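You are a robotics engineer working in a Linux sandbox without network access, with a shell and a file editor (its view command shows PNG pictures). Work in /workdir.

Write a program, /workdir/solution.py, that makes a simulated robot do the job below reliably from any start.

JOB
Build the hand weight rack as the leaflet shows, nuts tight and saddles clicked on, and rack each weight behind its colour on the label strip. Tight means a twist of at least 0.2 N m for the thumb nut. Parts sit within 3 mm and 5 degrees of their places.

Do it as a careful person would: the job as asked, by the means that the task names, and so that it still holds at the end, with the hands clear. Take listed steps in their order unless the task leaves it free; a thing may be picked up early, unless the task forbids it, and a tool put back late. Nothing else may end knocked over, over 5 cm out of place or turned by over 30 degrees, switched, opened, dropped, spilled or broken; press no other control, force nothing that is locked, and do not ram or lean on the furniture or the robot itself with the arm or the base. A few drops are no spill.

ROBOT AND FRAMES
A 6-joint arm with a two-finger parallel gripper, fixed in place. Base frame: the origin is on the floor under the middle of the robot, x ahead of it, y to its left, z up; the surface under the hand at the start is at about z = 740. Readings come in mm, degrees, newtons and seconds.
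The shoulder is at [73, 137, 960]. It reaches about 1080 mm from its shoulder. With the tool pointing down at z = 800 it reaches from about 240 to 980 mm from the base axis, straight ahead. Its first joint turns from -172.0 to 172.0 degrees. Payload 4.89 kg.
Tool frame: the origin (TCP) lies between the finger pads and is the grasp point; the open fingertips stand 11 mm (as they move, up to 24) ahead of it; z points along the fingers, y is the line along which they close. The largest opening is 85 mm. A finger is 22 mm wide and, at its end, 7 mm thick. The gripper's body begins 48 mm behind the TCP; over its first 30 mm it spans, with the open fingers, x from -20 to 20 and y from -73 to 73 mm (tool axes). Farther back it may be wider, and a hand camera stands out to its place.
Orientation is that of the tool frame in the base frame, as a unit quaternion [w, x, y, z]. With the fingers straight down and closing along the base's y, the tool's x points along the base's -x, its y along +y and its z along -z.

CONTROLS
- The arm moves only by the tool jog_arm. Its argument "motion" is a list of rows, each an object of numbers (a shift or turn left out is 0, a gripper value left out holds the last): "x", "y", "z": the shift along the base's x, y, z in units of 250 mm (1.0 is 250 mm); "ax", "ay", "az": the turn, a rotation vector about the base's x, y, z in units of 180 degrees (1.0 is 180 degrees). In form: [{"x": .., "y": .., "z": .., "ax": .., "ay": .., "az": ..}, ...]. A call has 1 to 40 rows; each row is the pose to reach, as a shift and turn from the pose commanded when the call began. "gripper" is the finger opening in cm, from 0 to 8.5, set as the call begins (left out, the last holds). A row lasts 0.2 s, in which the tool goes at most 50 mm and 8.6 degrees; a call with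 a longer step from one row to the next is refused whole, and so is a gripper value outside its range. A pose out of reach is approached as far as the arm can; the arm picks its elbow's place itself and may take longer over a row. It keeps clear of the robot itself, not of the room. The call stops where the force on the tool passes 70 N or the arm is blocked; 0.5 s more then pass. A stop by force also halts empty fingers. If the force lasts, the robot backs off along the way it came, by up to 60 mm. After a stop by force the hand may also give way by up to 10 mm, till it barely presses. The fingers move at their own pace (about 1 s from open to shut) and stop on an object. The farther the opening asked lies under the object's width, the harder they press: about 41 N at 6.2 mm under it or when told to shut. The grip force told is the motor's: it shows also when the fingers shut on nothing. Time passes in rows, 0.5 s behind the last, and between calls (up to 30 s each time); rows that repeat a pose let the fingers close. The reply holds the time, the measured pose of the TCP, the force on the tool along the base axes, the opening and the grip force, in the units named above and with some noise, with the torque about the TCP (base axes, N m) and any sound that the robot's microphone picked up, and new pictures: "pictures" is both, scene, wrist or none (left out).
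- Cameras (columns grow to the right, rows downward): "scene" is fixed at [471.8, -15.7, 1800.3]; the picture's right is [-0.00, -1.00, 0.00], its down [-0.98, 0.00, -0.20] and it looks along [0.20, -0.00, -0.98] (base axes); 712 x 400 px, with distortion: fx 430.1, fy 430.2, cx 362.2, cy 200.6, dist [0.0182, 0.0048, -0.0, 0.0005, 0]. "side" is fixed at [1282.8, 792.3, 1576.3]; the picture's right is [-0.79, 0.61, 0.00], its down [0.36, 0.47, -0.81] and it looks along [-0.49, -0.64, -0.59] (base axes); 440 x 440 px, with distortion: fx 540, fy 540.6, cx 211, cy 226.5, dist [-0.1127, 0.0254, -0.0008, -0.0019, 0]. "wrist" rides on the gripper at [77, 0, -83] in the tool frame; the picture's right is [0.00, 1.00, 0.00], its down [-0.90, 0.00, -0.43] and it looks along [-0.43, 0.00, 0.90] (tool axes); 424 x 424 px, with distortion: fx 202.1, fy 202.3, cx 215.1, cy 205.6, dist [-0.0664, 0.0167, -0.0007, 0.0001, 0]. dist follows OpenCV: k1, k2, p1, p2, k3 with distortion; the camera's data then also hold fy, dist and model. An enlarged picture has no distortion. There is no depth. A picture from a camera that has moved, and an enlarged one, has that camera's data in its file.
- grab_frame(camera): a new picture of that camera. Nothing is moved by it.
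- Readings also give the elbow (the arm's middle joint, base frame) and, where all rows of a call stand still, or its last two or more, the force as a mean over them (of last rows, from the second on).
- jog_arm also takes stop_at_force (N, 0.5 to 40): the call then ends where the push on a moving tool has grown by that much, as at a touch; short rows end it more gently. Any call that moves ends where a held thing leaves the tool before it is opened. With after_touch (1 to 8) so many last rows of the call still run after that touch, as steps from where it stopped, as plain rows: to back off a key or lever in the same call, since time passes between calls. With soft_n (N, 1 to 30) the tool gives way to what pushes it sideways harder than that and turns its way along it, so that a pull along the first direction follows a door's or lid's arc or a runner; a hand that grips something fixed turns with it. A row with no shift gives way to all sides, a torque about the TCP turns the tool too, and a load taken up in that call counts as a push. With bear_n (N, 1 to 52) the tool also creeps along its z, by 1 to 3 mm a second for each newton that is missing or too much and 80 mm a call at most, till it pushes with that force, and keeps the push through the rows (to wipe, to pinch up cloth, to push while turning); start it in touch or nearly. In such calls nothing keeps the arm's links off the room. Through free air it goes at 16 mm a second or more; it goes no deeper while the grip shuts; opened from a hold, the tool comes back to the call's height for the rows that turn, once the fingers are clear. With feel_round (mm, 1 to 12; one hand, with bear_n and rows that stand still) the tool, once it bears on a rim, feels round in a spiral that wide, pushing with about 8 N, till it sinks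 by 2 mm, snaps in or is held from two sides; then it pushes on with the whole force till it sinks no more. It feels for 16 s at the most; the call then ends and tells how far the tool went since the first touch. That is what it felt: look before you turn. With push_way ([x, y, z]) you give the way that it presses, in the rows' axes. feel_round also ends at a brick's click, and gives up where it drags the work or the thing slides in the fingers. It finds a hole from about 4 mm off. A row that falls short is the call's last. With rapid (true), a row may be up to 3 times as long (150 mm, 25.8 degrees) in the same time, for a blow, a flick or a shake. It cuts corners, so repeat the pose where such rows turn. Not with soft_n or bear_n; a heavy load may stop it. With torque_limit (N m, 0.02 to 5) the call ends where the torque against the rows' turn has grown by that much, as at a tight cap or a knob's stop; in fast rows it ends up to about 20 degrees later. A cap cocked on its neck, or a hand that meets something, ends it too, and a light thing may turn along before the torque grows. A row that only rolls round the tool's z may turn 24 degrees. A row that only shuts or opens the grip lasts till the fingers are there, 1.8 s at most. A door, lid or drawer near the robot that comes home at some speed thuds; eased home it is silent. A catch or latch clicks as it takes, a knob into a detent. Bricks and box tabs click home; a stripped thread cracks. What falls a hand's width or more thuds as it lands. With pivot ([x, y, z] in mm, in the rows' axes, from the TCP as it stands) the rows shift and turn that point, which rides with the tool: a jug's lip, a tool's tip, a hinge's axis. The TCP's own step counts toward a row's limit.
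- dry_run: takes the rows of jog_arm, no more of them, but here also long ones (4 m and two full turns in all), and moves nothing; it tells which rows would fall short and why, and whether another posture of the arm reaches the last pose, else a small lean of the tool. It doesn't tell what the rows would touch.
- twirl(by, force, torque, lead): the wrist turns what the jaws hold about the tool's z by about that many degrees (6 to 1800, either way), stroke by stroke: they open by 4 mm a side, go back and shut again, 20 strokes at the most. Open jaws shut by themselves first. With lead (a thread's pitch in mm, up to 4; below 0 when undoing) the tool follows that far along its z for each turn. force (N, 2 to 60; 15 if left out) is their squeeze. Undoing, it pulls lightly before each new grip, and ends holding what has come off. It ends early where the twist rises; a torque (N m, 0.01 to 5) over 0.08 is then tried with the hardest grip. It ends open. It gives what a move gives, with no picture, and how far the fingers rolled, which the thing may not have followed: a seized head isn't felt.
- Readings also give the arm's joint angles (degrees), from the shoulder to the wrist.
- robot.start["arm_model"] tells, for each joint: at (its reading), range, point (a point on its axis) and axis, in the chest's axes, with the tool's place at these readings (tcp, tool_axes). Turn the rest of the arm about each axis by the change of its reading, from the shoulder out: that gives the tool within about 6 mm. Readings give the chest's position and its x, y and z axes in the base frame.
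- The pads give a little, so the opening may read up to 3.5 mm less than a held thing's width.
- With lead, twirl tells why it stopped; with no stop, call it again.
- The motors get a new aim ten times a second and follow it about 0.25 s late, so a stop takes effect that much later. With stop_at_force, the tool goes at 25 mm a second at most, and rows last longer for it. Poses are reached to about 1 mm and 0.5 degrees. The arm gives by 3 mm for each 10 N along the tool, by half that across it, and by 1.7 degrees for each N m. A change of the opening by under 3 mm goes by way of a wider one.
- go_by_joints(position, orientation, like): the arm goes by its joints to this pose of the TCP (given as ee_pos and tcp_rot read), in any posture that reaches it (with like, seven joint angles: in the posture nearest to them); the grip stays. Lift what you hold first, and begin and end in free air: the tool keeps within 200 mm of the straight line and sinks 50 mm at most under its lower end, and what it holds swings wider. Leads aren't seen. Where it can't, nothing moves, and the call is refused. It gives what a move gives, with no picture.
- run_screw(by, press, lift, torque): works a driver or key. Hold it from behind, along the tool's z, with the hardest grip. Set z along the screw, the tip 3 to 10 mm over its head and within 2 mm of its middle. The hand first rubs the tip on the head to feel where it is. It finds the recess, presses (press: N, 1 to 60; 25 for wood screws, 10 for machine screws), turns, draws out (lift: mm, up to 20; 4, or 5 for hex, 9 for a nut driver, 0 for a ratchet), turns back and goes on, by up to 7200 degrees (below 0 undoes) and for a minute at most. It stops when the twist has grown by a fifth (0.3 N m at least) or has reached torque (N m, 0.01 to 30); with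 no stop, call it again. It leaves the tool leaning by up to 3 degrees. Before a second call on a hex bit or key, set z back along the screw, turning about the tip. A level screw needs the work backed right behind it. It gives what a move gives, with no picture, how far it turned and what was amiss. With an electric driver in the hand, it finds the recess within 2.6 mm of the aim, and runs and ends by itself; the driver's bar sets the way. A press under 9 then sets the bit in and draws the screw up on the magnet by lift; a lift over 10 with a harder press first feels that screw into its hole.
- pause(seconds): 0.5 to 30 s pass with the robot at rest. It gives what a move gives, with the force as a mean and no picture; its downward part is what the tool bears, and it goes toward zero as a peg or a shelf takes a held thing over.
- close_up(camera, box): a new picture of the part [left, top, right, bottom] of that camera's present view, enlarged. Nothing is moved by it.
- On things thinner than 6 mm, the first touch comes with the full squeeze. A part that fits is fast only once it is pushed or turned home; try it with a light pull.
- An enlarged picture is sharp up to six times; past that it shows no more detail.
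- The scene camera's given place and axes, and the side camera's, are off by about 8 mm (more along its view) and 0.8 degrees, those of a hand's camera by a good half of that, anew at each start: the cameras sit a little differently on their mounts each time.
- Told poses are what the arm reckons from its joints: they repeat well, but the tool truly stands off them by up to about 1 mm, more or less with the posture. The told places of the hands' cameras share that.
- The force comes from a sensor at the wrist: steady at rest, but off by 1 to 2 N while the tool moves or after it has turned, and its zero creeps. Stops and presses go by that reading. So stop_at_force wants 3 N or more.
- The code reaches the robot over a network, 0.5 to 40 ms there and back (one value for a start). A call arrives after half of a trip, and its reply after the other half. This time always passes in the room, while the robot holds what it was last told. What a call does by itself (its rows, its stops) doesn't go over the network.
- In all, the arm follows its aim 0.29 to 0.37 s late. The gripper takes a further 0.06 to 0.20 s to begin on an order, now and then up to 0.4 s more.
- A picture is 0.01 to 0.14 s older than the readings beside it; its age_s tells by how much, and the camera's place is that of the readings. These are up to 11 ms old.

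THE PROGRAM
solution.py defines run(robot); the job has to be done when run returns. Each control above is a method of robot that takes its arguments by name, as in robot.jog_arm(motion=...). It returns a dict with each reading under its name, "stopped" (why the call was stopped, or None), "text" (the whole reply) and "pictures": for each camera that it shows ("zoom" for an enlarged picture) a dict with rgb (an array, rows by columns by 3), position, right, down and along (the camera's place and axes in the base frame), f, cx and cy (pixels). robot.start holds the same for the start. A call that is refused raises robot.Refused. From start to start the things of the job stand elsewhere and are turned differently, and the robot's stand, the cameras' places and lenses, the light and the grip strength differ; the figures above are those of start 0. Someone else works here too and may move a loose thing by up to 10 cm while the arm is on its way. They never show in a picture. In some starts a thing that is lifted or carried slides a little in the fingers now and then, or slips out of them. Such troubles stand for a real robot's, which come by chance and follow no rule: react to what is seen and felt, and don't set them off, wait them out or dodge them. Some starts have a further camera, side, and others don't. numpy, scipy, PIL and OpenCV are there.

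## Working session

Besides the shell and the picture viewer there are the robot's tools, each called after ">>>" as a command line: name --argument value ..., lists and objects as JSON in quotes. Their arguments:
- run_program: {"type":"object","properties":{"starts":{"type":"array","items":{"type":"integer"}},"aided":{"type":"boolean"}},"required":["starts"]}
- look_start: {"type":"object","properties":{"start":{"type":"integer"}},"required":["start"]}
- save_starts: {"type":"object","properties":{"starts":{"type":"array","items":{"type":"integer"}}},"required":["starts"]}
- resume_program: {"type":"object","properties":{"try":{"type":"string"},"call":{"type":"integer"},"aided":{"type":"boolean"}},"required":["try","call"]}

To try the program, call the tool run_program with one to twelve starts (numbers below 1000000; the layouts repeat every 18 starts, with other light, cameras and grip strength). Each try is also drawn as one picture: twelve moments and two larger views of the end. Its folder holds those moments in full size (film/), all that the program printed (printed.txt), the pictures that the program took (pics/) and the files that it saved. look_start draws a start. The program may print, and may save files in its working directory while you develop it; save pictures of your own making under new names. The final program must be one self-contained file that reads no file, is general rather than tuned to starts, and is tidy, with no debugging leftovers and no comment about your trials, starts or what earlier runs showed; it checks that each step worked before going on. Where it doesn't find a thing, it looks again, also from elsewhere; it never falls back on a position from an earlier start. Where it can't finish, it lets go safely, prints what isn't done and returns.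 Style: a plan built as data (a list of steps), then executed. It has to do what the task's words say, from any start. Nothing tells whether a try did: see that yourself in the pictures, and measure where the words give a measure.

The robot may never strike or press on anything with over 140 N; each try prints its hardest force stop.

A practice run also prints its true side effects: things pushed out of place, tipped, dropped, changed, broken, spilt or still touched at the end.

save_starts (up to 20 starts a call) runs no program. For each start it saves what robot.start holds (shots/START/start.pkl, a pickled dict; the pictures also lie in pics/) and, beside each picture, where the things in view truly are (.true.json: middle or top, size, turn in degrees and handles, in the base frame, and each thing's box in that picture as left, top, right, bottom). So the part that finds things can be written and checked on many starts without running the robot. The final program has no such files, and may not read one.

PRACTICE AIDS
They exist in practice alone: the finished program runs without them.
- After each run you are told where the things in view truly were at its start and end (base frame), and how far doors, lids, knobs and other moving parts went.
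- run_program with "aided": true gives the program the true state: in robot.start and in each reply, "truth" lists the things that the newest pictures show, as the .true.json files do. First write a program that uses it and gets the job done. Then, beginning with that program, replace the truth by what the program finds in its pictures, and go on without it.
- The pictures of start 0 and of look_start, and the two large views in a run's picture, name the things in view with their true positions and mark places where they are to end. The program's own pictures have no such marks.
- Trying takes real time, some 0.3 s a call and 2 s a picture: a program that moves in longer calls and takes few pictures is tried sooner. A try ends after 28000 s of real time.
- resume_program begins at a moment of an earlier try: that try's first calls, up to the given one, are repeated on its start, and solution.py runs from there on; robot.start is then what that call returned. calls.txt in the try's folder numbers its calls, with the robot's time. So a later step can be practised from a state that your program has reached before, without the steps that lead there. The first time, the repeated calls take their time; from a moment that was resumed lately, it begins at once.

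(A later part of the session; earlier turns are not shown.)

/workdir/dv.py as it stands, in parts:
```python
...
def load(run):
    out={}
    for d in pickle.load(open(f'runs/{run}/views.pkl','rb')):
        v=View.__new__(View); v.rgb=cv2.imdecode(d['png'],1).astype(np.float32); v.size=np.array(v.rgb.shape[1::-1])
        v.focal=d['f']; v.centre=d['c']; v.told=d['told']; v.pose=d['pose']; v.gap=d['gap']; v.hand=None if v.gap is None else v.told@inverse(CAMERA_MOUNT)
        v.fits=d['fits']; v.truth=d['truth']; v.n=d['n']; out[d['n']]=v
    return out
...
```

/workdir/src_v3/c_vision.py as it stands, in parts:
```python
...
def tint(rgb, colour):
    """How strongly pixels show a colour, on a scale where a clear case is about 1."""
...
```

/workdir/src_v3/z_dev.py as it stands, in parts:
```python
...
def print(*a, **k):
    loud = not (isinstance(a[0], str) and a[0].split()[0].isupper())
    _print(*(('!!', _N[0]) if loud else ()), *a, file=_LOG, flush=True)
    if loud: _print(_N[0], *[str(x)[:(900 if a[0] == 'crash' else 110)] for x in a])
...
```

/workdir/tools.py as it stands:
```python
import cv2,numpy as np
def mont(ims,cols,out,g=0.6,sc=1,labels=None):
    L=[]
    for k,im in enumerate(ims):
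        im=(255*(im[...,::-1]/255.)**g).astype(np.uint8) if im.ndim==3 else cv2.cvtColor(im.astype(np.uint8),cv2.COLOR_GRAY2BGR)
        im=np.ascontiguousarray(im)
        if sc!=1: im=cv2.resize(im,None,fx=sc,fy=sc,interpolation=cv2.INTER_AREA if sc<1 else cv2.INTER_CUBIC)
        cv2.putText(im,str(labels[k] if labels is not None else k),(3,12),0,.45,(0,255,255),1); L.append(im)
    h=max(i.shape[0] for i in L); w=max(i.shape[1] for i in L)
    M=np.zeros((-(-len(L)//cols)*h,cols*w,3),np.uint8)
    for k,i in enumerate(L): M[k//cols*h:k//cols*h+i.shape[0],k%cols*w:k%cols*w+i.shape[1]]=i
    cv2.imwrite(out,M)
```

```bash
cd /workdir && cat src/f_build.py
```

```text
# ------------------------------------------------------------------ handling parts

@dataclass
class Grasp:
    hand: np.ndarray            # the hand's pose in the part's axes
    width: float
    cost: float


@lru_cache
def grasps_of(shape, leaning):
    """The ways to hold a part: from straight above it, or else from all sides."""
    if shape is NUT:            # each hold: where, how wide, how far the tips reach past, its cost
        holds = [(pose(z=9, yaw=yaw), 26, 6, 0) for yaw in range(0, 180, 36)]
    elif shape is SADDLE:
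        holds = [(pose(z=11), 33, 8, 0), (pose(z=17, yaw=90), 52, 7, 3)]
    elif shape in (STRIP, RAIL):
        holds = [(pose(x, 0, 8), shape.size[1], 5.4, abs(x) / 4) for x in (0, -12, 12)]
        thickness = shape.boxes[0, 1, 2]
        holds += [(pose(0, y, thickness / 2, roll=90), thickness, 5, 0) for y in (-9.5, 9.5) if leaning]
    else:
        holds = [(pose(z=shape.middle[2], roll=roll), 23, 16, 0) for roll in (range(0, 360, 10) if leaning else (0,))]
    pitches, shares, sides = (range(0, 360, 6), (1, 0.7, 0.45), (0,)) if leaning else ((0,), (1,), (0,))
    if leaning and shape not in WEIGHTS:
        shares, sides = shares + (0.25, 0.05), (0, -2, 2)
    leans = [pose(yaw=yaw, pitch=pitch) for yaw in (0, 180) for pitch in pitches]
    return [Grasp(spot @ lean @ shifted(np.eye(4), side, 0, fingertip(width) - share * depth),
                  width, cost + 6 * (1 - share))
            for (spot, width, depth, cost), lean, share, side in product(holds, leans, shares, sides)]


class Handler:
    """Picks parts up, carries them and puts them down."""

    def __init__(self, arm, bench):
        self.arm, self.bench = arm, bench
        self.width = 0.0        # of what the fingers hold

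    def effort(self, hand, width, part):
        """How awkward it is to come to the part with the hand at this pose, and to leave again."""
        if tilt_of(hand) > 62:
            return np.inf
        points = apply(hand, hand_cloud(round(width) + 3))
        floor = points[:, 2].min() - self.bench.table
        if floor < 1.2:
            return np.inf
        roll = abs(self.arm.roll(hand))
        spare = FULL_STRETCH - max(self.arm.stretch(hand), self.arm.stretch(shifted(hand, z=90)))
        if roll > 162 or spare < 3:
            return np.inf
        ways = [np.eye(3)[2], hand[:3, 2]][:1 + (tilt_of(hand) > 5)]
        room = self.bench.clearance(np.vstack([points] + [points + far * way for way in ways for far in (18, 40)]), part, 5)
        if room < -1:
            return np.inf
        return roll / 100 + tilt_of(hand) / 20 + max(0, 25 - spare) / 6 + 1.5 * (5 - room + max(0, 2.5 - floor))

    def best_move(self, part, goals, leaning=False):
        """The cost, the grasp and the goal of the easiest way to bring the part to one of the goals."""
        shape = part.shape
        goals = [goal @ turn for goal in goals for turn in shape.turns]
        turning = [angle_between(part.pose, goal) / 200 for goal in goals]
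        options = [(grasp.cost + self.effort(part.pose @ grasp.hand, grasp.width, part), grasp)
                   for grasp in grasps_of(shape, leaning)]
        best = np.inf, None, None
        for cost, grasp in sorted(options, key=lambda option: option[0]):
            if cost >= best[0]:
                break
            if box_distance(shape.cloud, grasp.hand, hand_boxes(grasp.width)[8:]).min() < 12:
                continue
            for goal, turn in zip(goals, turning):
                hand = goal @ grasp.hand
                if cost + turn + tilt_of(hand) / 20 < best[0]:
                    move = cost + turn + self.effort(hand, grasp.width, part), grasp, goal
                    best = min(best, move, key=lambda each: each[0])
        return best

    def travel(self, target, least=60.0):
        """Goes up, across and down to the target, no higher than what stands in the way calls for."""
        arm, bench = self.arm, self.bench
        points, margin = hand_cloud(round(arm.gap)), 14.0
        if bench.held:
            points = np.vstack([points, apply(bench.held.pose, bench.held.shape.cloud)])
            margin += bench.held.shape.size[0] / 25
        way = np.vstack([apply(at_height(each, 0), points) for each in [arm.pose] + arm.path(target, 25)])
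        z = max(bench.table + least - way[:, 2].min(), min(arm.pose[2, 3], target[2, 3]))
        while bench.clearance(way + [0, 0, z], enough=margin) < margin:
            z += 8
        for corner in (at_height(arm.pose, max(z, arm.pose[2, 3])), at_height(target, max(z, target[2, 3])), target):
            if not arm.is_at(corner, 2, 1):
                arm.move(corner, 35 if bench.held else 45)
                self.check_grip()

    def check_grip(self):
        if self.bench.held and self.arm.gap < self.width - 4:
            raise Trouble(f"the {self.bench.held.shape.name} has slipped")

    def take(self, part, goals, leaning=False):
        """Picks the part up so that it can be brought to one of the goals, and tells to which."""
        arm, bench = self.arm, self.bench
        _, grasp, goal = self.best_move(part, goals, leaning)
        if grasp:
            self.travel(part.pose @ grasp.hand @ pose(z=95))
            arm.grip(grasp.width + 30)
            seen = bench.examine(part.shape, part.pose, bench.things(part))
            if seen.match < SEEN:
                bench.loose.remove(part)
                raise Trouble(f"the {part.shape.name} is no longer where it lay")
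            part.pose = seen.pose
            _, grasp, goal = self.best_move(part, [goal], leaning)
        if not grasp:
            raise Trouble(f"the fingers cannot get at the {part.shape.name}")
        self.reach_round(part, grasp)
        self.pick_up(part, grasp)
        return goal

    def reach_round(self, part, grasp):
        """Brings the open fingers to either side of the part."""
        arm, hand = self.arm, part.pose @ grasp.hand
        if angle_between(arm.pose, hand) > 15:
            self.travel(hand @ pose(z=95))
        points = apply(hand, hand_cloud(round(grasp.width)))
        floor = (points[:, 2].min() - self.bench.table - 2) / (abs(hand[2, 1]) + 0.01)
        arm.grip(grasp.width + np.clip(min(self.bench.clearance(points, part), 2 * floor), 4, 16))
        proud = apply(inverse(grasp.hand), part.shape.points)[:, 2].max() + fingertip(grasp.width)
        before = hand @ pose(z=min(proud + 5, 50))
        arm.move(hand @ pose(z=60))
        touched = arm.feel(before, 6, 5)
        if not touched:
            arm.settle(before)
            touched = arm.feel(hand, 6)
        if touched and distance(arm.pose, hand) > 2:
            self.bench.loose.remove(part)
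            raise Trouble(f"the fingers met something on their way to the {part.shape.name}")
        if not touched:
            arm.settle(hand)

    def pick_up(self, part, grasp):
        arm, bench = self.arm, self.bench
        arm.grip(SHUT)
        bench.loose.remove(part)
        seen = bench.examine(part.shape, part.pose, bench.things(), 4)
        if abs(arm.gap - grasp.width) > 3.5 or seen.match < SEEN - 0.2:
            arm.grip(max(arm.gap, grasp.width) + 6)
            raise Trouble(f"the {part.shape.name} was not grasped as meant")
        bench.held, self.width = Thing(part.shape, inverse(arm.pose) @ seen.pose), arm.gap
        start = arm.pose
        caught = arm.feel(shifted(start, z=20), 18, 5)
        self.check_grip()
        if caught:
            arm.move(start)
            self.release()
            raise Trouble(f"the {part.shape.name} is caught on something")

    def measure_held(self):
        """Measures how the part sits in the fingers."""
        arm, held = self.arm, self.bench.held
        self.check_grip()
        back = inverse(held.pose)
        slides = [back @ pose(x, 0, z, pitch=pitch) @ held.pose
                  for x, z, pitch in product((-6, 0, 6), (6, 0, -6, -12), (-10, 0, 10))]
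        seen = self.bench.examine(held.shape, arm.pose @ held.pose, (), 4, spread(2, 0.3, 1, 0.1, 2, 0.1, back), slides)
        print('HELD', held.shape.name, '%.2f' % seen.match, (inverse(arm.pose) @ seen.pose - held.pose)[:3, 3], turn_between(held.pose, inverse(arm.pose) @ seen.pose))
        if seen.match < SEEN - 0.1:
            raise Trouble(f"the {held.shape.name} does not sit in the fingers as it did")
        held.pose = inverse(arm.pose) @ seen.pose

    def hand_for(self, goal, above=0.0):
        """The hand's pose that puts the held part so far above the goal."""
        return shifted(goal, z=above) @ inverse(self.bench.held.pose)

    def awkwardness(self, goal):
        """What it takes to bring the held part to this goal."""
        hand = self.hand_for(goal)
        return min(self.effort(hand, self.width, None), 100 + tilt_of(hand)) + angle_between(hand, self.arm.pose) / 200

    def height_over(self, goal):
        return (self.arm.pose @ self.bench.held.pose)[2, 3] - goal[2, 3]

    def lower(self, goal):
        """Lowers the part until it bears on something, and tells how far above the goal that is."""
        self.arm.feel(shifted(self.arm.pose, z=-self.height_over(goal) - 3), 6, 2)
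        self.check_grip()
        return self.height_over(goal)

    def release(self):
        self.arm.grip(self.arm.gap + (11 if abs(self.arm.pose[2, 1]) < 0.3 else 5))
        self.bench.held = None
        self.arm.move(self.arm.pose @ pose(z=70), 15)

    def put_down(self, goal):
        self.travel(self.hand_for(goal, 20), 20)
        self.lower(shifted(goal, z=-10))
        self.release()

    def lay_out(self, part):
        """Lays a part that cannot be taken from above on a free spot: upright if it can, else a quarter turn nearer."""
        for rest in ((0, 0), *part.shape.rests):
            places = self.bench.free_places(part, rest, part.pose)
            if self.best_move(part, places, leaning=True)[1]:
                print('LAYOUT', part.shape.name, rest)
                return self.put_down(self.take(part, places, leaning=True))
        self.bench.loose.remove(part)
        raise Trouble(f"the fingers cannot get at the {part.shape.name}")

    def free_hand(self):
        """Lays what the hand may hold on a free spot of the table, and rises."""
        arm, bench = self.arm, self.bench
        if bench.held and arm.gap > 5:
            shape = bench.held.shape
            places = [place @ turn for rest in ((0, 0), *shape.rests) for turn in shape.turns
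                      for place in bench.free_places(bench.held, rest, arm.pose)]
            self.width = arm.gap
            self.put_down(min(places, key=lambda place: self.awkwardness(place) + tilt_of(place) / 3))
        bench.held = None
        if arm.pose[2, 3] < bench.table + 150:
            arm.move(arm.pose @ pose(z=bench.table + 150 - arm.pose[2, 3]))


# ------------------------------------------------------------------ building

ATTEMPTS = 8
NUT_TORQUE = 0.4                # N m


@dataclass(eq=False)
class Step:
    title: str
    shape: Shape
    place: np.ndarray           # in the axes of the part that carries it
    entry: float                # how far above its place the part first meets the rack
    proud: float                # how far above its place it may stand when it has been set on
    fasten: object = None       # the Builder's method that takes it from there
    carrier: "Step" = None      # none stands for the frame


class Builder(Handler):
    """Carries out the steps of the plan."""

    def __init__(self, arm, bench, plan):
        super().__init__(arm, bench)
        self.plan = plan

    def goal(self, step):
        carrier = self.bench.built[step.carrier].pose if step.carrier else np.eye(4)
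        return self.bench.frame @ carrier @ step.place

    def fetch(self, step):
        """Takes the handiest part for the step."""
        goals = [self.goal(step)]
        for _ in range(5):
            costs = {part: self.best_move(part, goals)[0] if tilt_of(part.pose) < 2 else np.inf
                     for part in self.bench.loose if part.shape is step.shape}
            if not costs:
                raise Missing(f"no {step.shape.name} is to be seen")
            part = min(costs, key=lambda each: (not self.in_the_way(each), costs[each], self.arm.stretch(each.pose)))
            if costs[part] < np.inf:
                return self.take(part, goals)
            self.lay_out(part)
            self.bench.survey(apply(self.arm.pose, (0, 0, -80)))
        raise Trouble(f"the {step.shape.name} does not lie so that it can be fitted")

    def in_the_way(self, part):
        return (np.abs(apply(inverse(self.bench.frame), part.middle)) < FRAME.size / 2)[:2].all()

    def measure_carrier(self, step):
        """Measures afresh how the rail runs under the hand."""
        arm, bench = self.arm, self.bench
        rail = bench.built[step.carrier]
        stretch = [self.goal(step)[:3, 3], apply(at_height(arm.pose, self.goal(step)[2, 3]), (-85, 0, 0))]
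        seen = fit([arm.look(stretch)], RAIL, bench.frame @ rail.pose, bench.parts(rail) + bench.in_hand(), 3,
                   spread(0.001, 2, 0.001, 0.001, 0.001, 0.001))
        if seen.match > SEEN:
            rail.pose = inverse(bench.frame) @ seen.pose

    def mount(self, step):
        """Sets the held part on its place, measuring anew whenever it catches; tells whether it is fast there."""
        for _ in range(4):
            turn = min(step.shape.turns, key=lambda each: self.awkwardness(self.goal(step) @ each))
            self.travel(self.hand_for(self.goal(step) @ turn, step.entry + 25))
            self.bench.check_rack()
            if step.carrier:
                self.measure_carrier(step)
            self.measure_held()
            goal = self.goal(step) @ turn
            if self.insert(step, goal):
                return step.fasten is None or step.fasten(self, goal)
        raise Trouble(f"the {step.shape.name} does not go home")

    def insert(self, step, goal):
        """Lowers the part on to its place, feeling round for pins; tells whether it went down far enough."""
        arm = self.arm
        arm.snapped = False
        arm.settle(self.hand_for(goal, step.entry + 4))
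        first = self.lower(goal)
        if first > step.proud and step.shape not in WEIGHTS and not arm.snapped:
            arm.jog([arm.pose] * 5, bear_n=12, feel_round=2.5)
            self.check_grip()
        print('INSERT', step.title, '%.1f' % first, (inverse(goal) @ self.arm.pose @ self.bench.held.pose)[:3, 3], arm.snapped)
        return arm.snapped or self.height_over(goal) < step.proud

    def click(self, goal):
        """Presses the saddle down and listens for its snap."""
        if not self.arm.snapped:
            self.arm.jog([self.arm.pose] * 6, bear_n=14)
            self.check_grip()
        return self.arm.snapped

    def screw(self, goal):
        """Turns the nut down until it is tight."""
        arm = self.arm
        for _ in range(6):
            reply = arm.note(arm.robot.twirl(by=1800, lead=THREAD_PITCH, torque=NUT_TORQUE))
            print('SCREW', self.height_over(goal))
            if reply["stopped"]:
                return True
        self.release()
        raise Trouble("the nut does not come tight")

    def inspect(self, step):
        """Tells whether the step's part is seen at its place, and if so takes note of it."""
        bench, goal = self.bench, self.goal(step)

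        def in_place(seen):
            off = inverse(goal) @ seen.pose
            print('PLACED', step.title, '%.2f' % seen.match, off[:3, 3], turn_between(np.eye(4), off))
            turned = tilt_of(seen.pose) if step.shape is NUT else angle_between(goal, seen.pose)
            return seen.match > SEEN - 0.05 and distance(goal, seen.pose) < 2.5 and turned < 4

        freedom = spread(3, 3, 1, 0.3, 1, 20)
        seen = bench.examine(step.shape, goal, bench.things(), 4, freedom)
        if not in_place(seen):
            views = bench.look_round(goal[:3, 3], apply(goal, step.shape.points))
            seen = fit(views, step.shape, goal @ pose(yaw=yaw_of(inverse(goal) @ seen.pose)), bench.things(), 4, freedom)
            if not in_place(seen):
                return False
        off = inverse(goal) @ seen.pose
        bench.built[step] = Thing(step.shape, inverse(bench.frame) @ goal @ pose(*off[:2, 3], yaw=yaw_of(off)))
        return True

    def places_for(self, step):
        """The steps at which to try the part: a saddle snaps on some pegs only, so it may serve any that is free."""
        if step.shape is not SADDLE:
            return [step]
        free = [each for each in self.plan if each.shape is SADDLE and each not in self.bench.built]
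        return sorted(free, key=lambda each: [other.place[0, 3] for other in free].index(each.place[0, 3])
                      < free.index(each))

    def attempt(self, step):
        self.fetch(step)
        for place in self.places_for(step):
            if self.mount(place):
                self.release()
                if not self.inspect(place):
                    raise Trouble(f"the {place.title} is not seen at its place")
                return
        raise Trouble(f"the {step.shape.name} does not hold")

    def do(self, step):
        """Works on the step until it is done; after each trouble it frees the hand and looks about."""
        troubles, upset = 0, False
        while step not in self.bench.built:
            try:
                if upset:
                    self.free_hand()
                    near = apply(self.arm.pose, (0, 0, -100))
                    self.bench.measure_frame()
                    self.bench.survey(near)
                    upset = False
                elif step.shape is not SADDLE or not any(each.shape is SADDLE for each in self.bench.built):
                    self.bench.measure_frame()
                self.attempt(step)
            except Trouble as trouble:
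                print(f"{step.title}: {trouble}")
                troubles, upset = troubles + (ATTEMPTS // 2 if isinstance(trouble, Missing) else 1), True
                if troubles >= ATTEMPTS:
                    raise Trouble(f"gave up on the {step.title}") from trouble

    def review(self):
        """Looks whether the parts that lie loose on the rack are still at their places."""
        bench = self.bench
        for step in self.plan:
            if step.shape in (STRIP, *WEIGHTS):
                bench.look_over(apply(bench.facing, (0, 70, 0)), 280)
                del bench.built[step]
                self.inspect(step)


# ------------------------------------------------------------------ the job

def make_plan():
    """The leaflet's steps in their order."""
    strip = Step("label strip", STRIP, pose(0, STRIP_Y, BAR_TOP), entry=11, proud=2)
    rails = [Step(f"{name} rail", RAIL, pose(0, y, BEAM_TOP), entry=STUD_TOP - BEAM_TOP, proud=2)
             for name, y in zip(("front", "back"), RAIL_Y)]
    rail_top = BEAM_TOP + RAIL_HEIGHT
    nuts = [Step(f"nut on the {rail.title}", NUT, pose(x, y, rail_top), entry=STUD_TOP - rail_top, proud=10.5,
                 fasten=Builder.screw) for rail, x, y in zip(rails, (-SIDE_X, SIDE_X), RAIL_Y)]
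    saddles = [Step(f"saddle {k + 1} on the {rail.title}", SADDLE, pose(x, 0, RAIL_HEIGHT - SKIRT), entry=SKIRT,
                    proud=2, fasten=Builder.click, carrier=rail) for rail in rails for k, x in enumerate(PEG_X)]
    weights = [Step(f"{shape.name} in place {k + 1}", shape,
                    pose(x, np.mean(RAIL_Y), rail_top - SKIRT + SADDLE_FLOOR, 90), entry=10, proud=3)
               for k, (x, shape) in enumerate(zip(PEG_X, (PINK, PINK, GREEN, GREEN)))]
    return [strip, *rails, *nuts, *saddles, *weights]


def run(robot):
    plan = make_plan()
    arm = Arm(robot)
    bench = Bench(arm, [step.shape for step in plan])
    builder = Builder(arm, bench, plan)
    try:
        bench.calibrate_camera()
        bench.survey()
        for _ in range(3):
            for step in plan:
                builder.do(step)
            builder.review()
            if len(bench.built) == len(plan):
                break
    except (Trouble, robot.Refused) as trouble:
        print(f"Stopping: {trouble}")
        builder.free_hand()
    left = [step.title for step in plan if step not in bench.built]
    print("Not done: " + ", ".join(left) if left else "The rack is built and the weights are racked.")
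```

```bash
cd /workdir && cat src/z_dev.py build.sh sm.sh dv.py; ls runs | tail -30; du -sh runs; df -h /workdir | tail -1
```

```text
# ---- development hooks
import pickle, time, traceback
np.set_printoptions(precision=2, suppress=True, linewidth=200)
_LOG = open('log.txt', 'w'); _print = print; _N = [0]; _VIEWS = []
def print(*a, **k):
    loud = not (isinstance(a[0], str) and a[0].split()[0].isupper())
    _print(*(('!!', _N[0]) if loud else ()), *a, file=_LOG, flush=True)
    if loud: _print(_N[0], *[str(x)[:(900 if a[0] == 'crash' else 110)] for x in a])
class _Spy:
    def __init__(s, r): s._r = r; s.start = r.start; s.Refused = r.Refused; s.truth = None
    def __getattr__(s, name):
        def call(**k):
            if time.time() - _T0 > _LIMIT[0]: raise RuntimeError('dev time limit')
            r = getattr(s._r, name)(**k); _N[0] += 1
            skip = ('time_s', 'ee_pos', 'tcp_rot', 'contact_force', 'ft_torque', 'finger_gap', 'gripper_force', 'joint', 'elbow', 'chest', 'mean force', 'stopped')
            extra = [l for l in r['text'].split('\n') if not l.startswith(skip)]
            o = {a: (round(b, 2) if isinstance(b, float) else b) for a, b in k.items() if a != 'motion'}
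            if 'ee_pos' in r and (o or extra or r['stopped']):
                print('CALL', _N[0], name, o, 't', r['time_s'], r['ee_pos'], 'F', r['contact_force'], 'M', r['ft_torque'], 'gap', r['finger_gap'], r['gripper_force'], (r['stopped'] or '').replace("the force on the tool changed by as much as was asked; the commanded pose now lies on the row's line, as far along as the tool got", 'TOUCH'), extra or '')
            s.truth = r.get('truth')
            return r
        return call
_jog = Arm.jog
def _djog(self, poses, **o):
    p0 = self.pose; r = _jog(self, poses, **o)
    who = [f.name for f in traceback.extract_stack()[-4:-1]]
    print('JOG', _N[0], *who, self.pose[:3, 3].round(), 'y%.0f t%.0f' % (yaw_of(self.pose), tilt_of(self.pose)), 'by', poses[-1][:3, 3] - p0[:3, 3], 'err', self.pose[:3, 3] - poses[-1][:3, 3], turn_between(poses[-1], self.pose), 'gap', self.gap, 'F', r['contact_force'])
    return r
Arm.jog = _djog
_look = Arm.look
def _dlook(self, *a, **k):
    v = _look(self, *a, **k); v.n = _N[0]; v.fits = []
    _VIEWS.append(dict(n=v.n, png=cv2.imencode('.png', v.rgb.astype(np.uint8))[1], told=v.told, pose=v.pose.copy(), f=v.focal, c=v.centre, gap=v.gap, fits=v.fits, truth=self.robot.truth))
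    return v
Arm.look = _dlook
_fit = fit
def fit(views, shape, guess, others=(), reach=5.0, freedom=None, start=None):
    t = _fit(views, shape, guess, others, reach, freedom, start); d = inverse(guess) @ t.pose
    who = [f.name for f in traceback.extract_stack()[-5:-1] if f.name[0] != '<']
    print('FIT', ','.join(str(v.n) for v in views), who[-2], who[-1], shape.name, '%.2f' % t.match, d[:3, 3], turn_between(np.eye(4), d))
    for view in views: view.fits.append(dict(shape=shape.name, guess=guess.copy(), pose=t.pose.copy(), match=t.match, freedom=freedom, reach=reach, who=who, ns=[v.n for v in views], start=start, others=[(o.shape.name, o.pose.astype(np.float32)) for o in others]))
    return t
_do = Builder.do
def _ddo(self, step):
    b = self.bench
    if step in b.built: return
    print('STEP', step.title, 'call', _N[0], 't', self.arm.reading['time_s'], 'frame', b.frame[:3, 3], '%.2f' % yaw_of(b.frame), 'cpu %.0f' % time.process_time(), 'wall %.0f' % (time.time() - _T0), 'loose', len(b.loose))
    return _do(self, step)
_T0 = time.time(); _LIMIT = [4500]
Builder.do = _ddo
_run = run
def run(robot):
    try: _run(_Spy(robot))
    except Exception: print('crash', traceback.format_exc()[-500:])
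    finally: pickle.dump(_VIEWS, open('views.pkl', 'wb'))
#!/bin/bash
cd /workdir; cat src/[a-h]_*.py > solution.py; cp solution.py lib.py
if [ "$1" = dev ]; then cat src/z_dev.py $2 >> solution.py; fi
python3 -m py_compile solution.py
#!/bin/bash
# sm.sh RUN FROM TO [pattern]: log lines between calls
awk -v a=$2 -v b=$3 '{ if ($1=="JOG"||$1=="CALL"||$1=="FIT"||$1=="!!") {split($2,q,","); n=q[length(q)]+0; if (n>m) m=n}; if (m>=a && m<=b) print }' runs/$1/log.txt | grep -E "${4:-.}" | sed -E 's/ +/ /g; s/\[ /[/g; s/ \]/]/g; s/-0\. /0 /g; s/\. / /g' | cut -c1-${W:-170}
import pickle,sys,cv2,numpy as np
import lib
from lib import *
from tools import mont
np.set_printoptions(precision=2, suppress=True, linewidth=200)
SH={s.name:s for s in (FRAME,STRIP,RAIL,NUT,SADDLE,PINK,GREEN)}
def load(run):
    out={}
    for d in pickle.load(open(f'runs/{run}/views.pkl','rb')):
        v=View.__new__(View); v.rgb=cv2.imdecode(d['png'],1).astype(np.float32); v.size=np.array(v.rgb.shape[1::-1])
        v.focal=d['f']; v.centre=d['c']; v.told=d['told']; v.pose=d['pose']; v.gap=d['gap']; v.hand=None if v.gap is None else v.told@inverse(CAMERA_MOUNT)
        v.fits=d['fits']; v.truth=d['truth']; v.n=d['n']; out[d['n']]=v
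    return out
def oth(f): return [Thing(SH[n],p) for n,p in f['others'] if n in SH]
def draw(v,items=None,sc=2,g=0.6,win=3):
    im=(255*(v.rgb/255)**g).astype(np.uint8); im=cv2.resize(im,None,fx=sc,fy=sc,interpolation=cv2.INTER_CUBIC)
    if items is None: items=[(SH[f['shape']],f['pose'],oth(f)) for f in v.fits if f['shape'] in SH]
    for sh,p,o in items:
        ol=outline_of(v,sh,p,o)
        if not len(ol.points): continue
        off=edge_offsets(v,ol,win)
        for px,e in zip(ol.pixels,off):
            c=(255,0,0) if not np.isfinite(e) else (0,255,255) if abs(e)<1 else (255,0,255)
            cv2.circle(im,tuple(np.round(((px+.5)*sc-.5)*16).astype(int)),12,c,-1,cv2.LINE_AA,4)
    return im
if __name__=='__main__':
    V=load(sys.argv[1]); ns=[int(a) for a in sys.argv[2].split(',')]
    sc=float(sys.argv[3]) if len(sys.argv)>3 else 1.5
    cols=int(sys.argv[4]) if len(sys.argv)>4 else min(len(ns),2 if len(ns)<=4 else 3)
    mont([draw(V[n],[] if len(sys.argv)>5 else None,sc=sc) for n in ns],cols,'v/a.png',1,1,ns)
005_start133
005_start19
005_start38
005_start57
005_start76
005_start95
006_start12
007_start0
007_start12
008_start12
009_start12
010_start12
011_start12
012_start12
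013_start12
014_start181
014_start182
014_start183
014_start184
014_start185
014_start187
014_start188
014_start189
014_start190
014_start191
014_start193
014_start195
mock2
mock3
mock7
2.1G	runs
/dev/vda        252G  3.5G   78G   5% /
```

```bash
cd /workdir && export OMP_NUM_THREADS=1; ./sm.sh 014_start195 140 170 "FIT|HELD|INSERT" | grep -v "examine label" | head -20;  ./sm.sh 014_start195 140 170 "FIT" | awk '{print $2,$3,$4}' | uniq -c; for r in runs/014*; do echo $r $(grep -m1 "HELD label" $r/log.txt | sed 's/  */ /g'); done
```

```text
HELD label strip 0.94 [-3.74 0.61 5.58] [0 -0.2 -0.]
INSERT label strip 16.0 [3.49 -1.44 6.21] False
      1 140,141,142 take examine
      1 153 pick_up examine
      1 154,155 pick_up examine
      1 161 measure_held examine
      1 162,163 measure_held examine
runs/014_start181
runs/014_start182 HELD label strip 0.92 [-4.22 0.64 5.48] [-0.04 -0.21 0.06]
runs/014_start183
runs/014_start184 HELD label strip 0.81 [-1.58 0.3 0.9 ] [-0.01 3.05 -0.22]
runs/014_start185 HELD label strip 0.83 [-1.89 0.12 1.32] [-0.02 2.93 -0.23]
runs/014_start187 HELD label strip 0.91 [ 0.24 -0. -0.38] [ 0.02 -0.1 -0.01]
runs/014_start188 HELD label strip 0.82 [-1.85 0.18 -2.22] [-0.05 3.01 -0.25]
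runs/014_start189 HELD label strip 0.91 [ 0.35 0.09 -0.66] [0.04 0.1 0.04]
runs/014_start190 HELD label strip 0.81 [-1.79 0.24 1.02] [-0.09 3.13 -0.33]
runs/014_start191 HELD label strip 0.82 [-1.32 0.16 0.64] [ 0.04 2.76 -0.18]
runs/014_start193 HELD label strip 0.84 [-1.88 -0.25 1.66] [0.12 2.23 0.19]
runs/014_start195 HELD label strip 0.94 [-3.74 0.61 5.58] [ 0. -0.2 -0. ]
```

```bash
cd /workdir && export OMP_NUM_THREADS=1; python3 dv.py 014_start195 153,154,155,161,162,163 1.3 3
```

```text
(no output)
```

View /workdir/v/a.png

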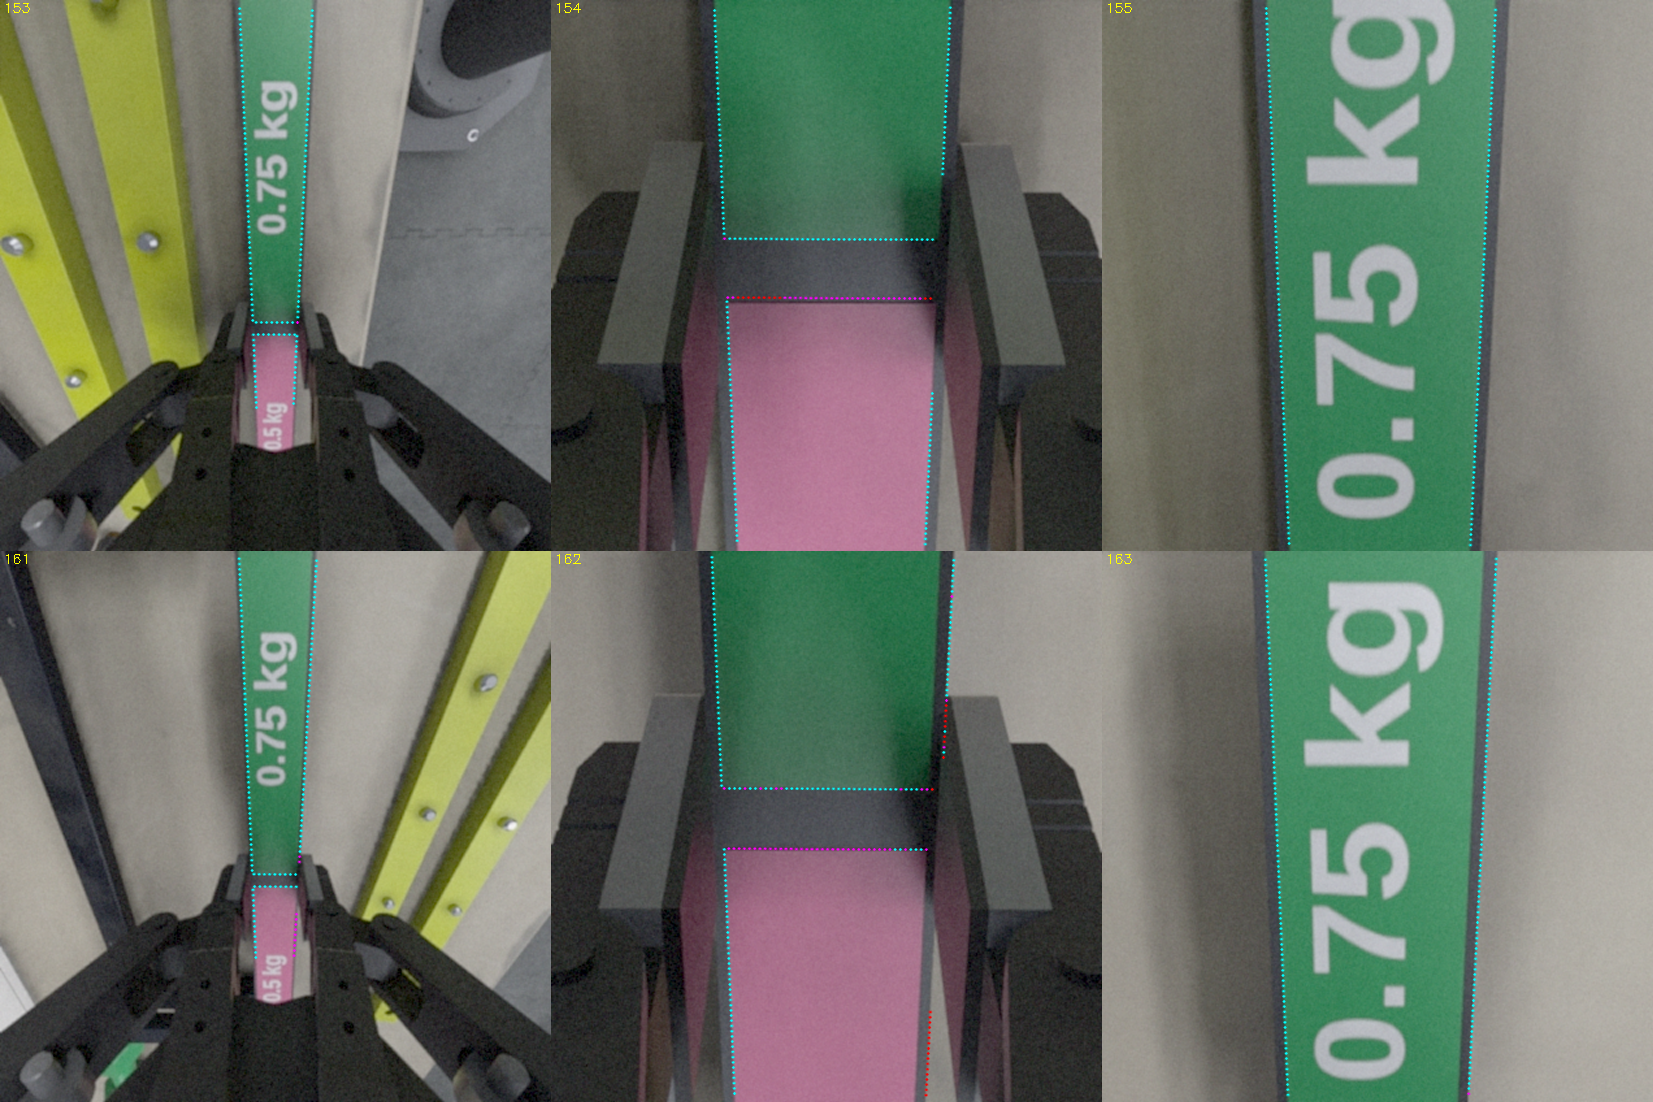

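```bash
cd /workdir && export OMP_NUM_THREADS=1; ./build.sh dev; cat > x3.py <<'E'
from dv import *
V=load('014_start195')
for n,row,a,b in ((161,60,228,250),(163,200,278,308),(162,330,278,300)):
    v=V[n]; p=v.rgb[row-1:row+2,a:b].mean(0)
    print(n); print(p.T.round().astype(int)); print(tint(p,'green' if n!=162 else 'pink').round(2))
v=V[162]; p=v.rgb[222:240,200:206].mean(1); print(p.T.round().astype(int)); print(tint(p,'pink').round(2))
E
python3 x3.py
```

```text
161
[[ 39  39  41  45  44  43  45  49  51  43  40  54  79  97  99 101 101 101 100 100 102 104]
 [101 102 105 107 105 106 106 108 100  75  55  58  79  95  96  97  98  98  98  98  99 102]
 [ 62  63  66  68  66  65  68  71  68  56  48  58  76  90  90  90  90  90  90  90  92  94]]
[ 0.88  0.88  0.87  0.86  0.86  0.88  0.84  0.79  0.73  0.58  0.34  0.1   0.01 -0.04 -0.05 -0.07 -0.04 -0.04 -0.04 -0.02 -0.05 -0.04]
163
[[ 38  38  35  39  42  43  38  34  37  38  40  41  39  41  47  70  94 101 103 101 102  99 103 102 101 100 100 100  97  99]
 [106 105 103 104 102  92  67  48  44  42  43  41  40  44  48  68  92  99 101  98  99  96  99  98  97  96  95  95  93  95]
 [ 62  64  60  64  65  64  52  46  46  47  50  48  46  46  48  65  88  93  94  91  91  91  95  93  90  89  89  91  88  89]]
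[ 0.96  0.92  0.96  0.89  0.84  0.7   0.53  0.24  0.1   0.03 -0.03 -0.04 -0.02  0.1   0.03 -0.04 -0.02 -0.04 -0.03 -0.05 -0.05 -0.04 -0.06 -0.06 -0.07 -0.06 -0.07 -0.08 -0.06 -0.06]
162
[[133 129 130 128 123 103  73  55  50  50  47  45  46  48  64  88  96  98 101  97  98  98]
 [ 70  69  68  69  71  66  52  47  49  51  49  47  49  49  64  87  93  95  97  93  93  91]
 [ 99  96  96  96  95  86  64  55  55  56  54  53  52  51  63  84  88  89  91  86  88  87]]
[ 0.96  0.95  0.96  0.93  0.82  0.67  0.49  0.21  0.03 -0.03 -0.06 -0.06 -0.08 -0.04  0.    0.03  0.05  0.04  0.06  0.06  0.09  0.11]
[[ 37  39  39  36  36  37  37  48  75  97 103 102 104 107 107 110 109 108]
 [ 39  39  41  39  37  34  26  24  41  57  58  55  58  60  60  62  59  59]
 [ 43  46  47  44  41  40  35  36  57  76  79  76  80  82  81  82  81  82]]
[-0.08  0.   -0.07 -0.1  -0.04  0.11  0.42  0.86  0.84  0.79  0.84  0.9   0.86  0.85  0.86  0.85  0.89  0.89]
```

```bash
cd /workdir && export OMP_NUM_THREADS=1; for r in runs/014*; do echo $r; grep '^!!' $r/log.txt | cut -c1-110 | uniq -f2 | head -6; done; grep "examine pink" runs/014_start181/log.txt | head -4 | cut -c1-60;  grep "examine pink" runs/014_start183/log.txt | head -4 | cut -c1-60; grep "examine green" runs/014_start181/log.txt | head -2 | cut -c1-60
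```

```text
runs/014_start181
!! 137 Stopping: the arm fell short of its aim
!! 137 Not done: label strip, front rail, back rail, nut on the front rail, nut on the back rail, saddle 1 on 
runs/014_start182
!! 168 label strip: the fingers met something on their way to the label strip
!! 245 label strip: the label strip does not go home
!! 282 label strip: the label strip has slipped
!! 283 label strip: a move was stopped (stopped in row 1: the held thing left the tool; the commanded pose is 
!! 307 label strip: the fingers cannot get at the label strip
!! 373 Stopping: gave up on the label strip
runs/014_start183
!! 118 Stopping: the arm fell short of its aim
!! 118 Not done: label strip, front rail, back rail, nut on the front rail, nut on the back rail, saddle 1 on 
runs/014_start184
!! 747 The rack is built and the weights are racked.
runs/014_start185
!! 697 The rack is built and the weights are racked.
runs/014_start187
!! 711 pink weight in place 2: the pink weight was not grasped as meant
!! 868 The rack is built and the weights are racked.
runs/014_start188
!! 797 The rack is built and the weights are racked.
runs/014_start189
!! 292 nut on the back rail: the thumb nut was not grasped as meant
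!! 765 The rack is built and the weights are racked.
runs/014_start190
!! 231 back rail: a move was stopped (stopped in row 10: the held thing left the tool; the commanded pose is n
!! 243 back rail: the fingers cannot get at the rail
!! 303 Stopping: gave up on the back rail
!! 303 Not done: back rail, nut on the front rail, nut on the back rail, saddle 1 on the front rail, saddle 2 
runs/014_start191
!! 107 label strip: the label strip has slipped
!! 108 label strip: a move was stopped (stopped in row 2: the held thing left the tool; the commanded pose is 
!! 327 saddle 1 on the front rail: the saddle was not grasped as meant
!! 779 The rack is built and the weights are racked.
runs/014_start193
!! 731 green weight in place 4: the fingers met something on their way to the green weight
!! 783 The rack is built and the weights are racked.
runs/014_start195
!! 204 label strip: the label strip does not go home
!! 235 label strip: the fingers met something on their way to the label strip
!! 380 Stopping: gave up on the label strip
!! 381 Not done: label strip, front rail, back rail, nut on the front rail, nut on the back rail, saddle 1 on 
FIT 69 scan examine pink weight 0.65 [0.55 0.48 0.  ] [-0.  
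FIT 70 scan examine pink weight 0.59 [0.52 0.51 0.  ] [ 0.  
FIT 75 scan examine pink weight 0.63 [0.59 0.31 0.  ] [-0.  
FIT 88 scan examine pink weight 0.74 [0.17 0.23 0.  ] [ 0. -
FIT 55 scan examine pink weight 0.69 [ 0.65 -0.06  0.  ] [-0
FIT 68 scan examine pink weight 0.58 [0.24 0.21 0.  ] [ 0.  
FIT 69 scan examine pink weight 0.64 [ 0.22 -0.01  0.  ] [-0
FIT 74 scan examine pink weight 0.61 [0.56 0.69 0.  ] [-0.  
FIT 71 scan examine green weight 0.96 [0.56 0.42 0.  ] [-0. 
FIT 72 scan examine green weight 0.89 [0.56 0.64 0.  ] [-0. 
```

```bash
cd /workdir && export OMP_NUM_THREADS=1; python3 dv.py 014_start181 69,70,71,72 1.9 2
```

```text
(no output)
```

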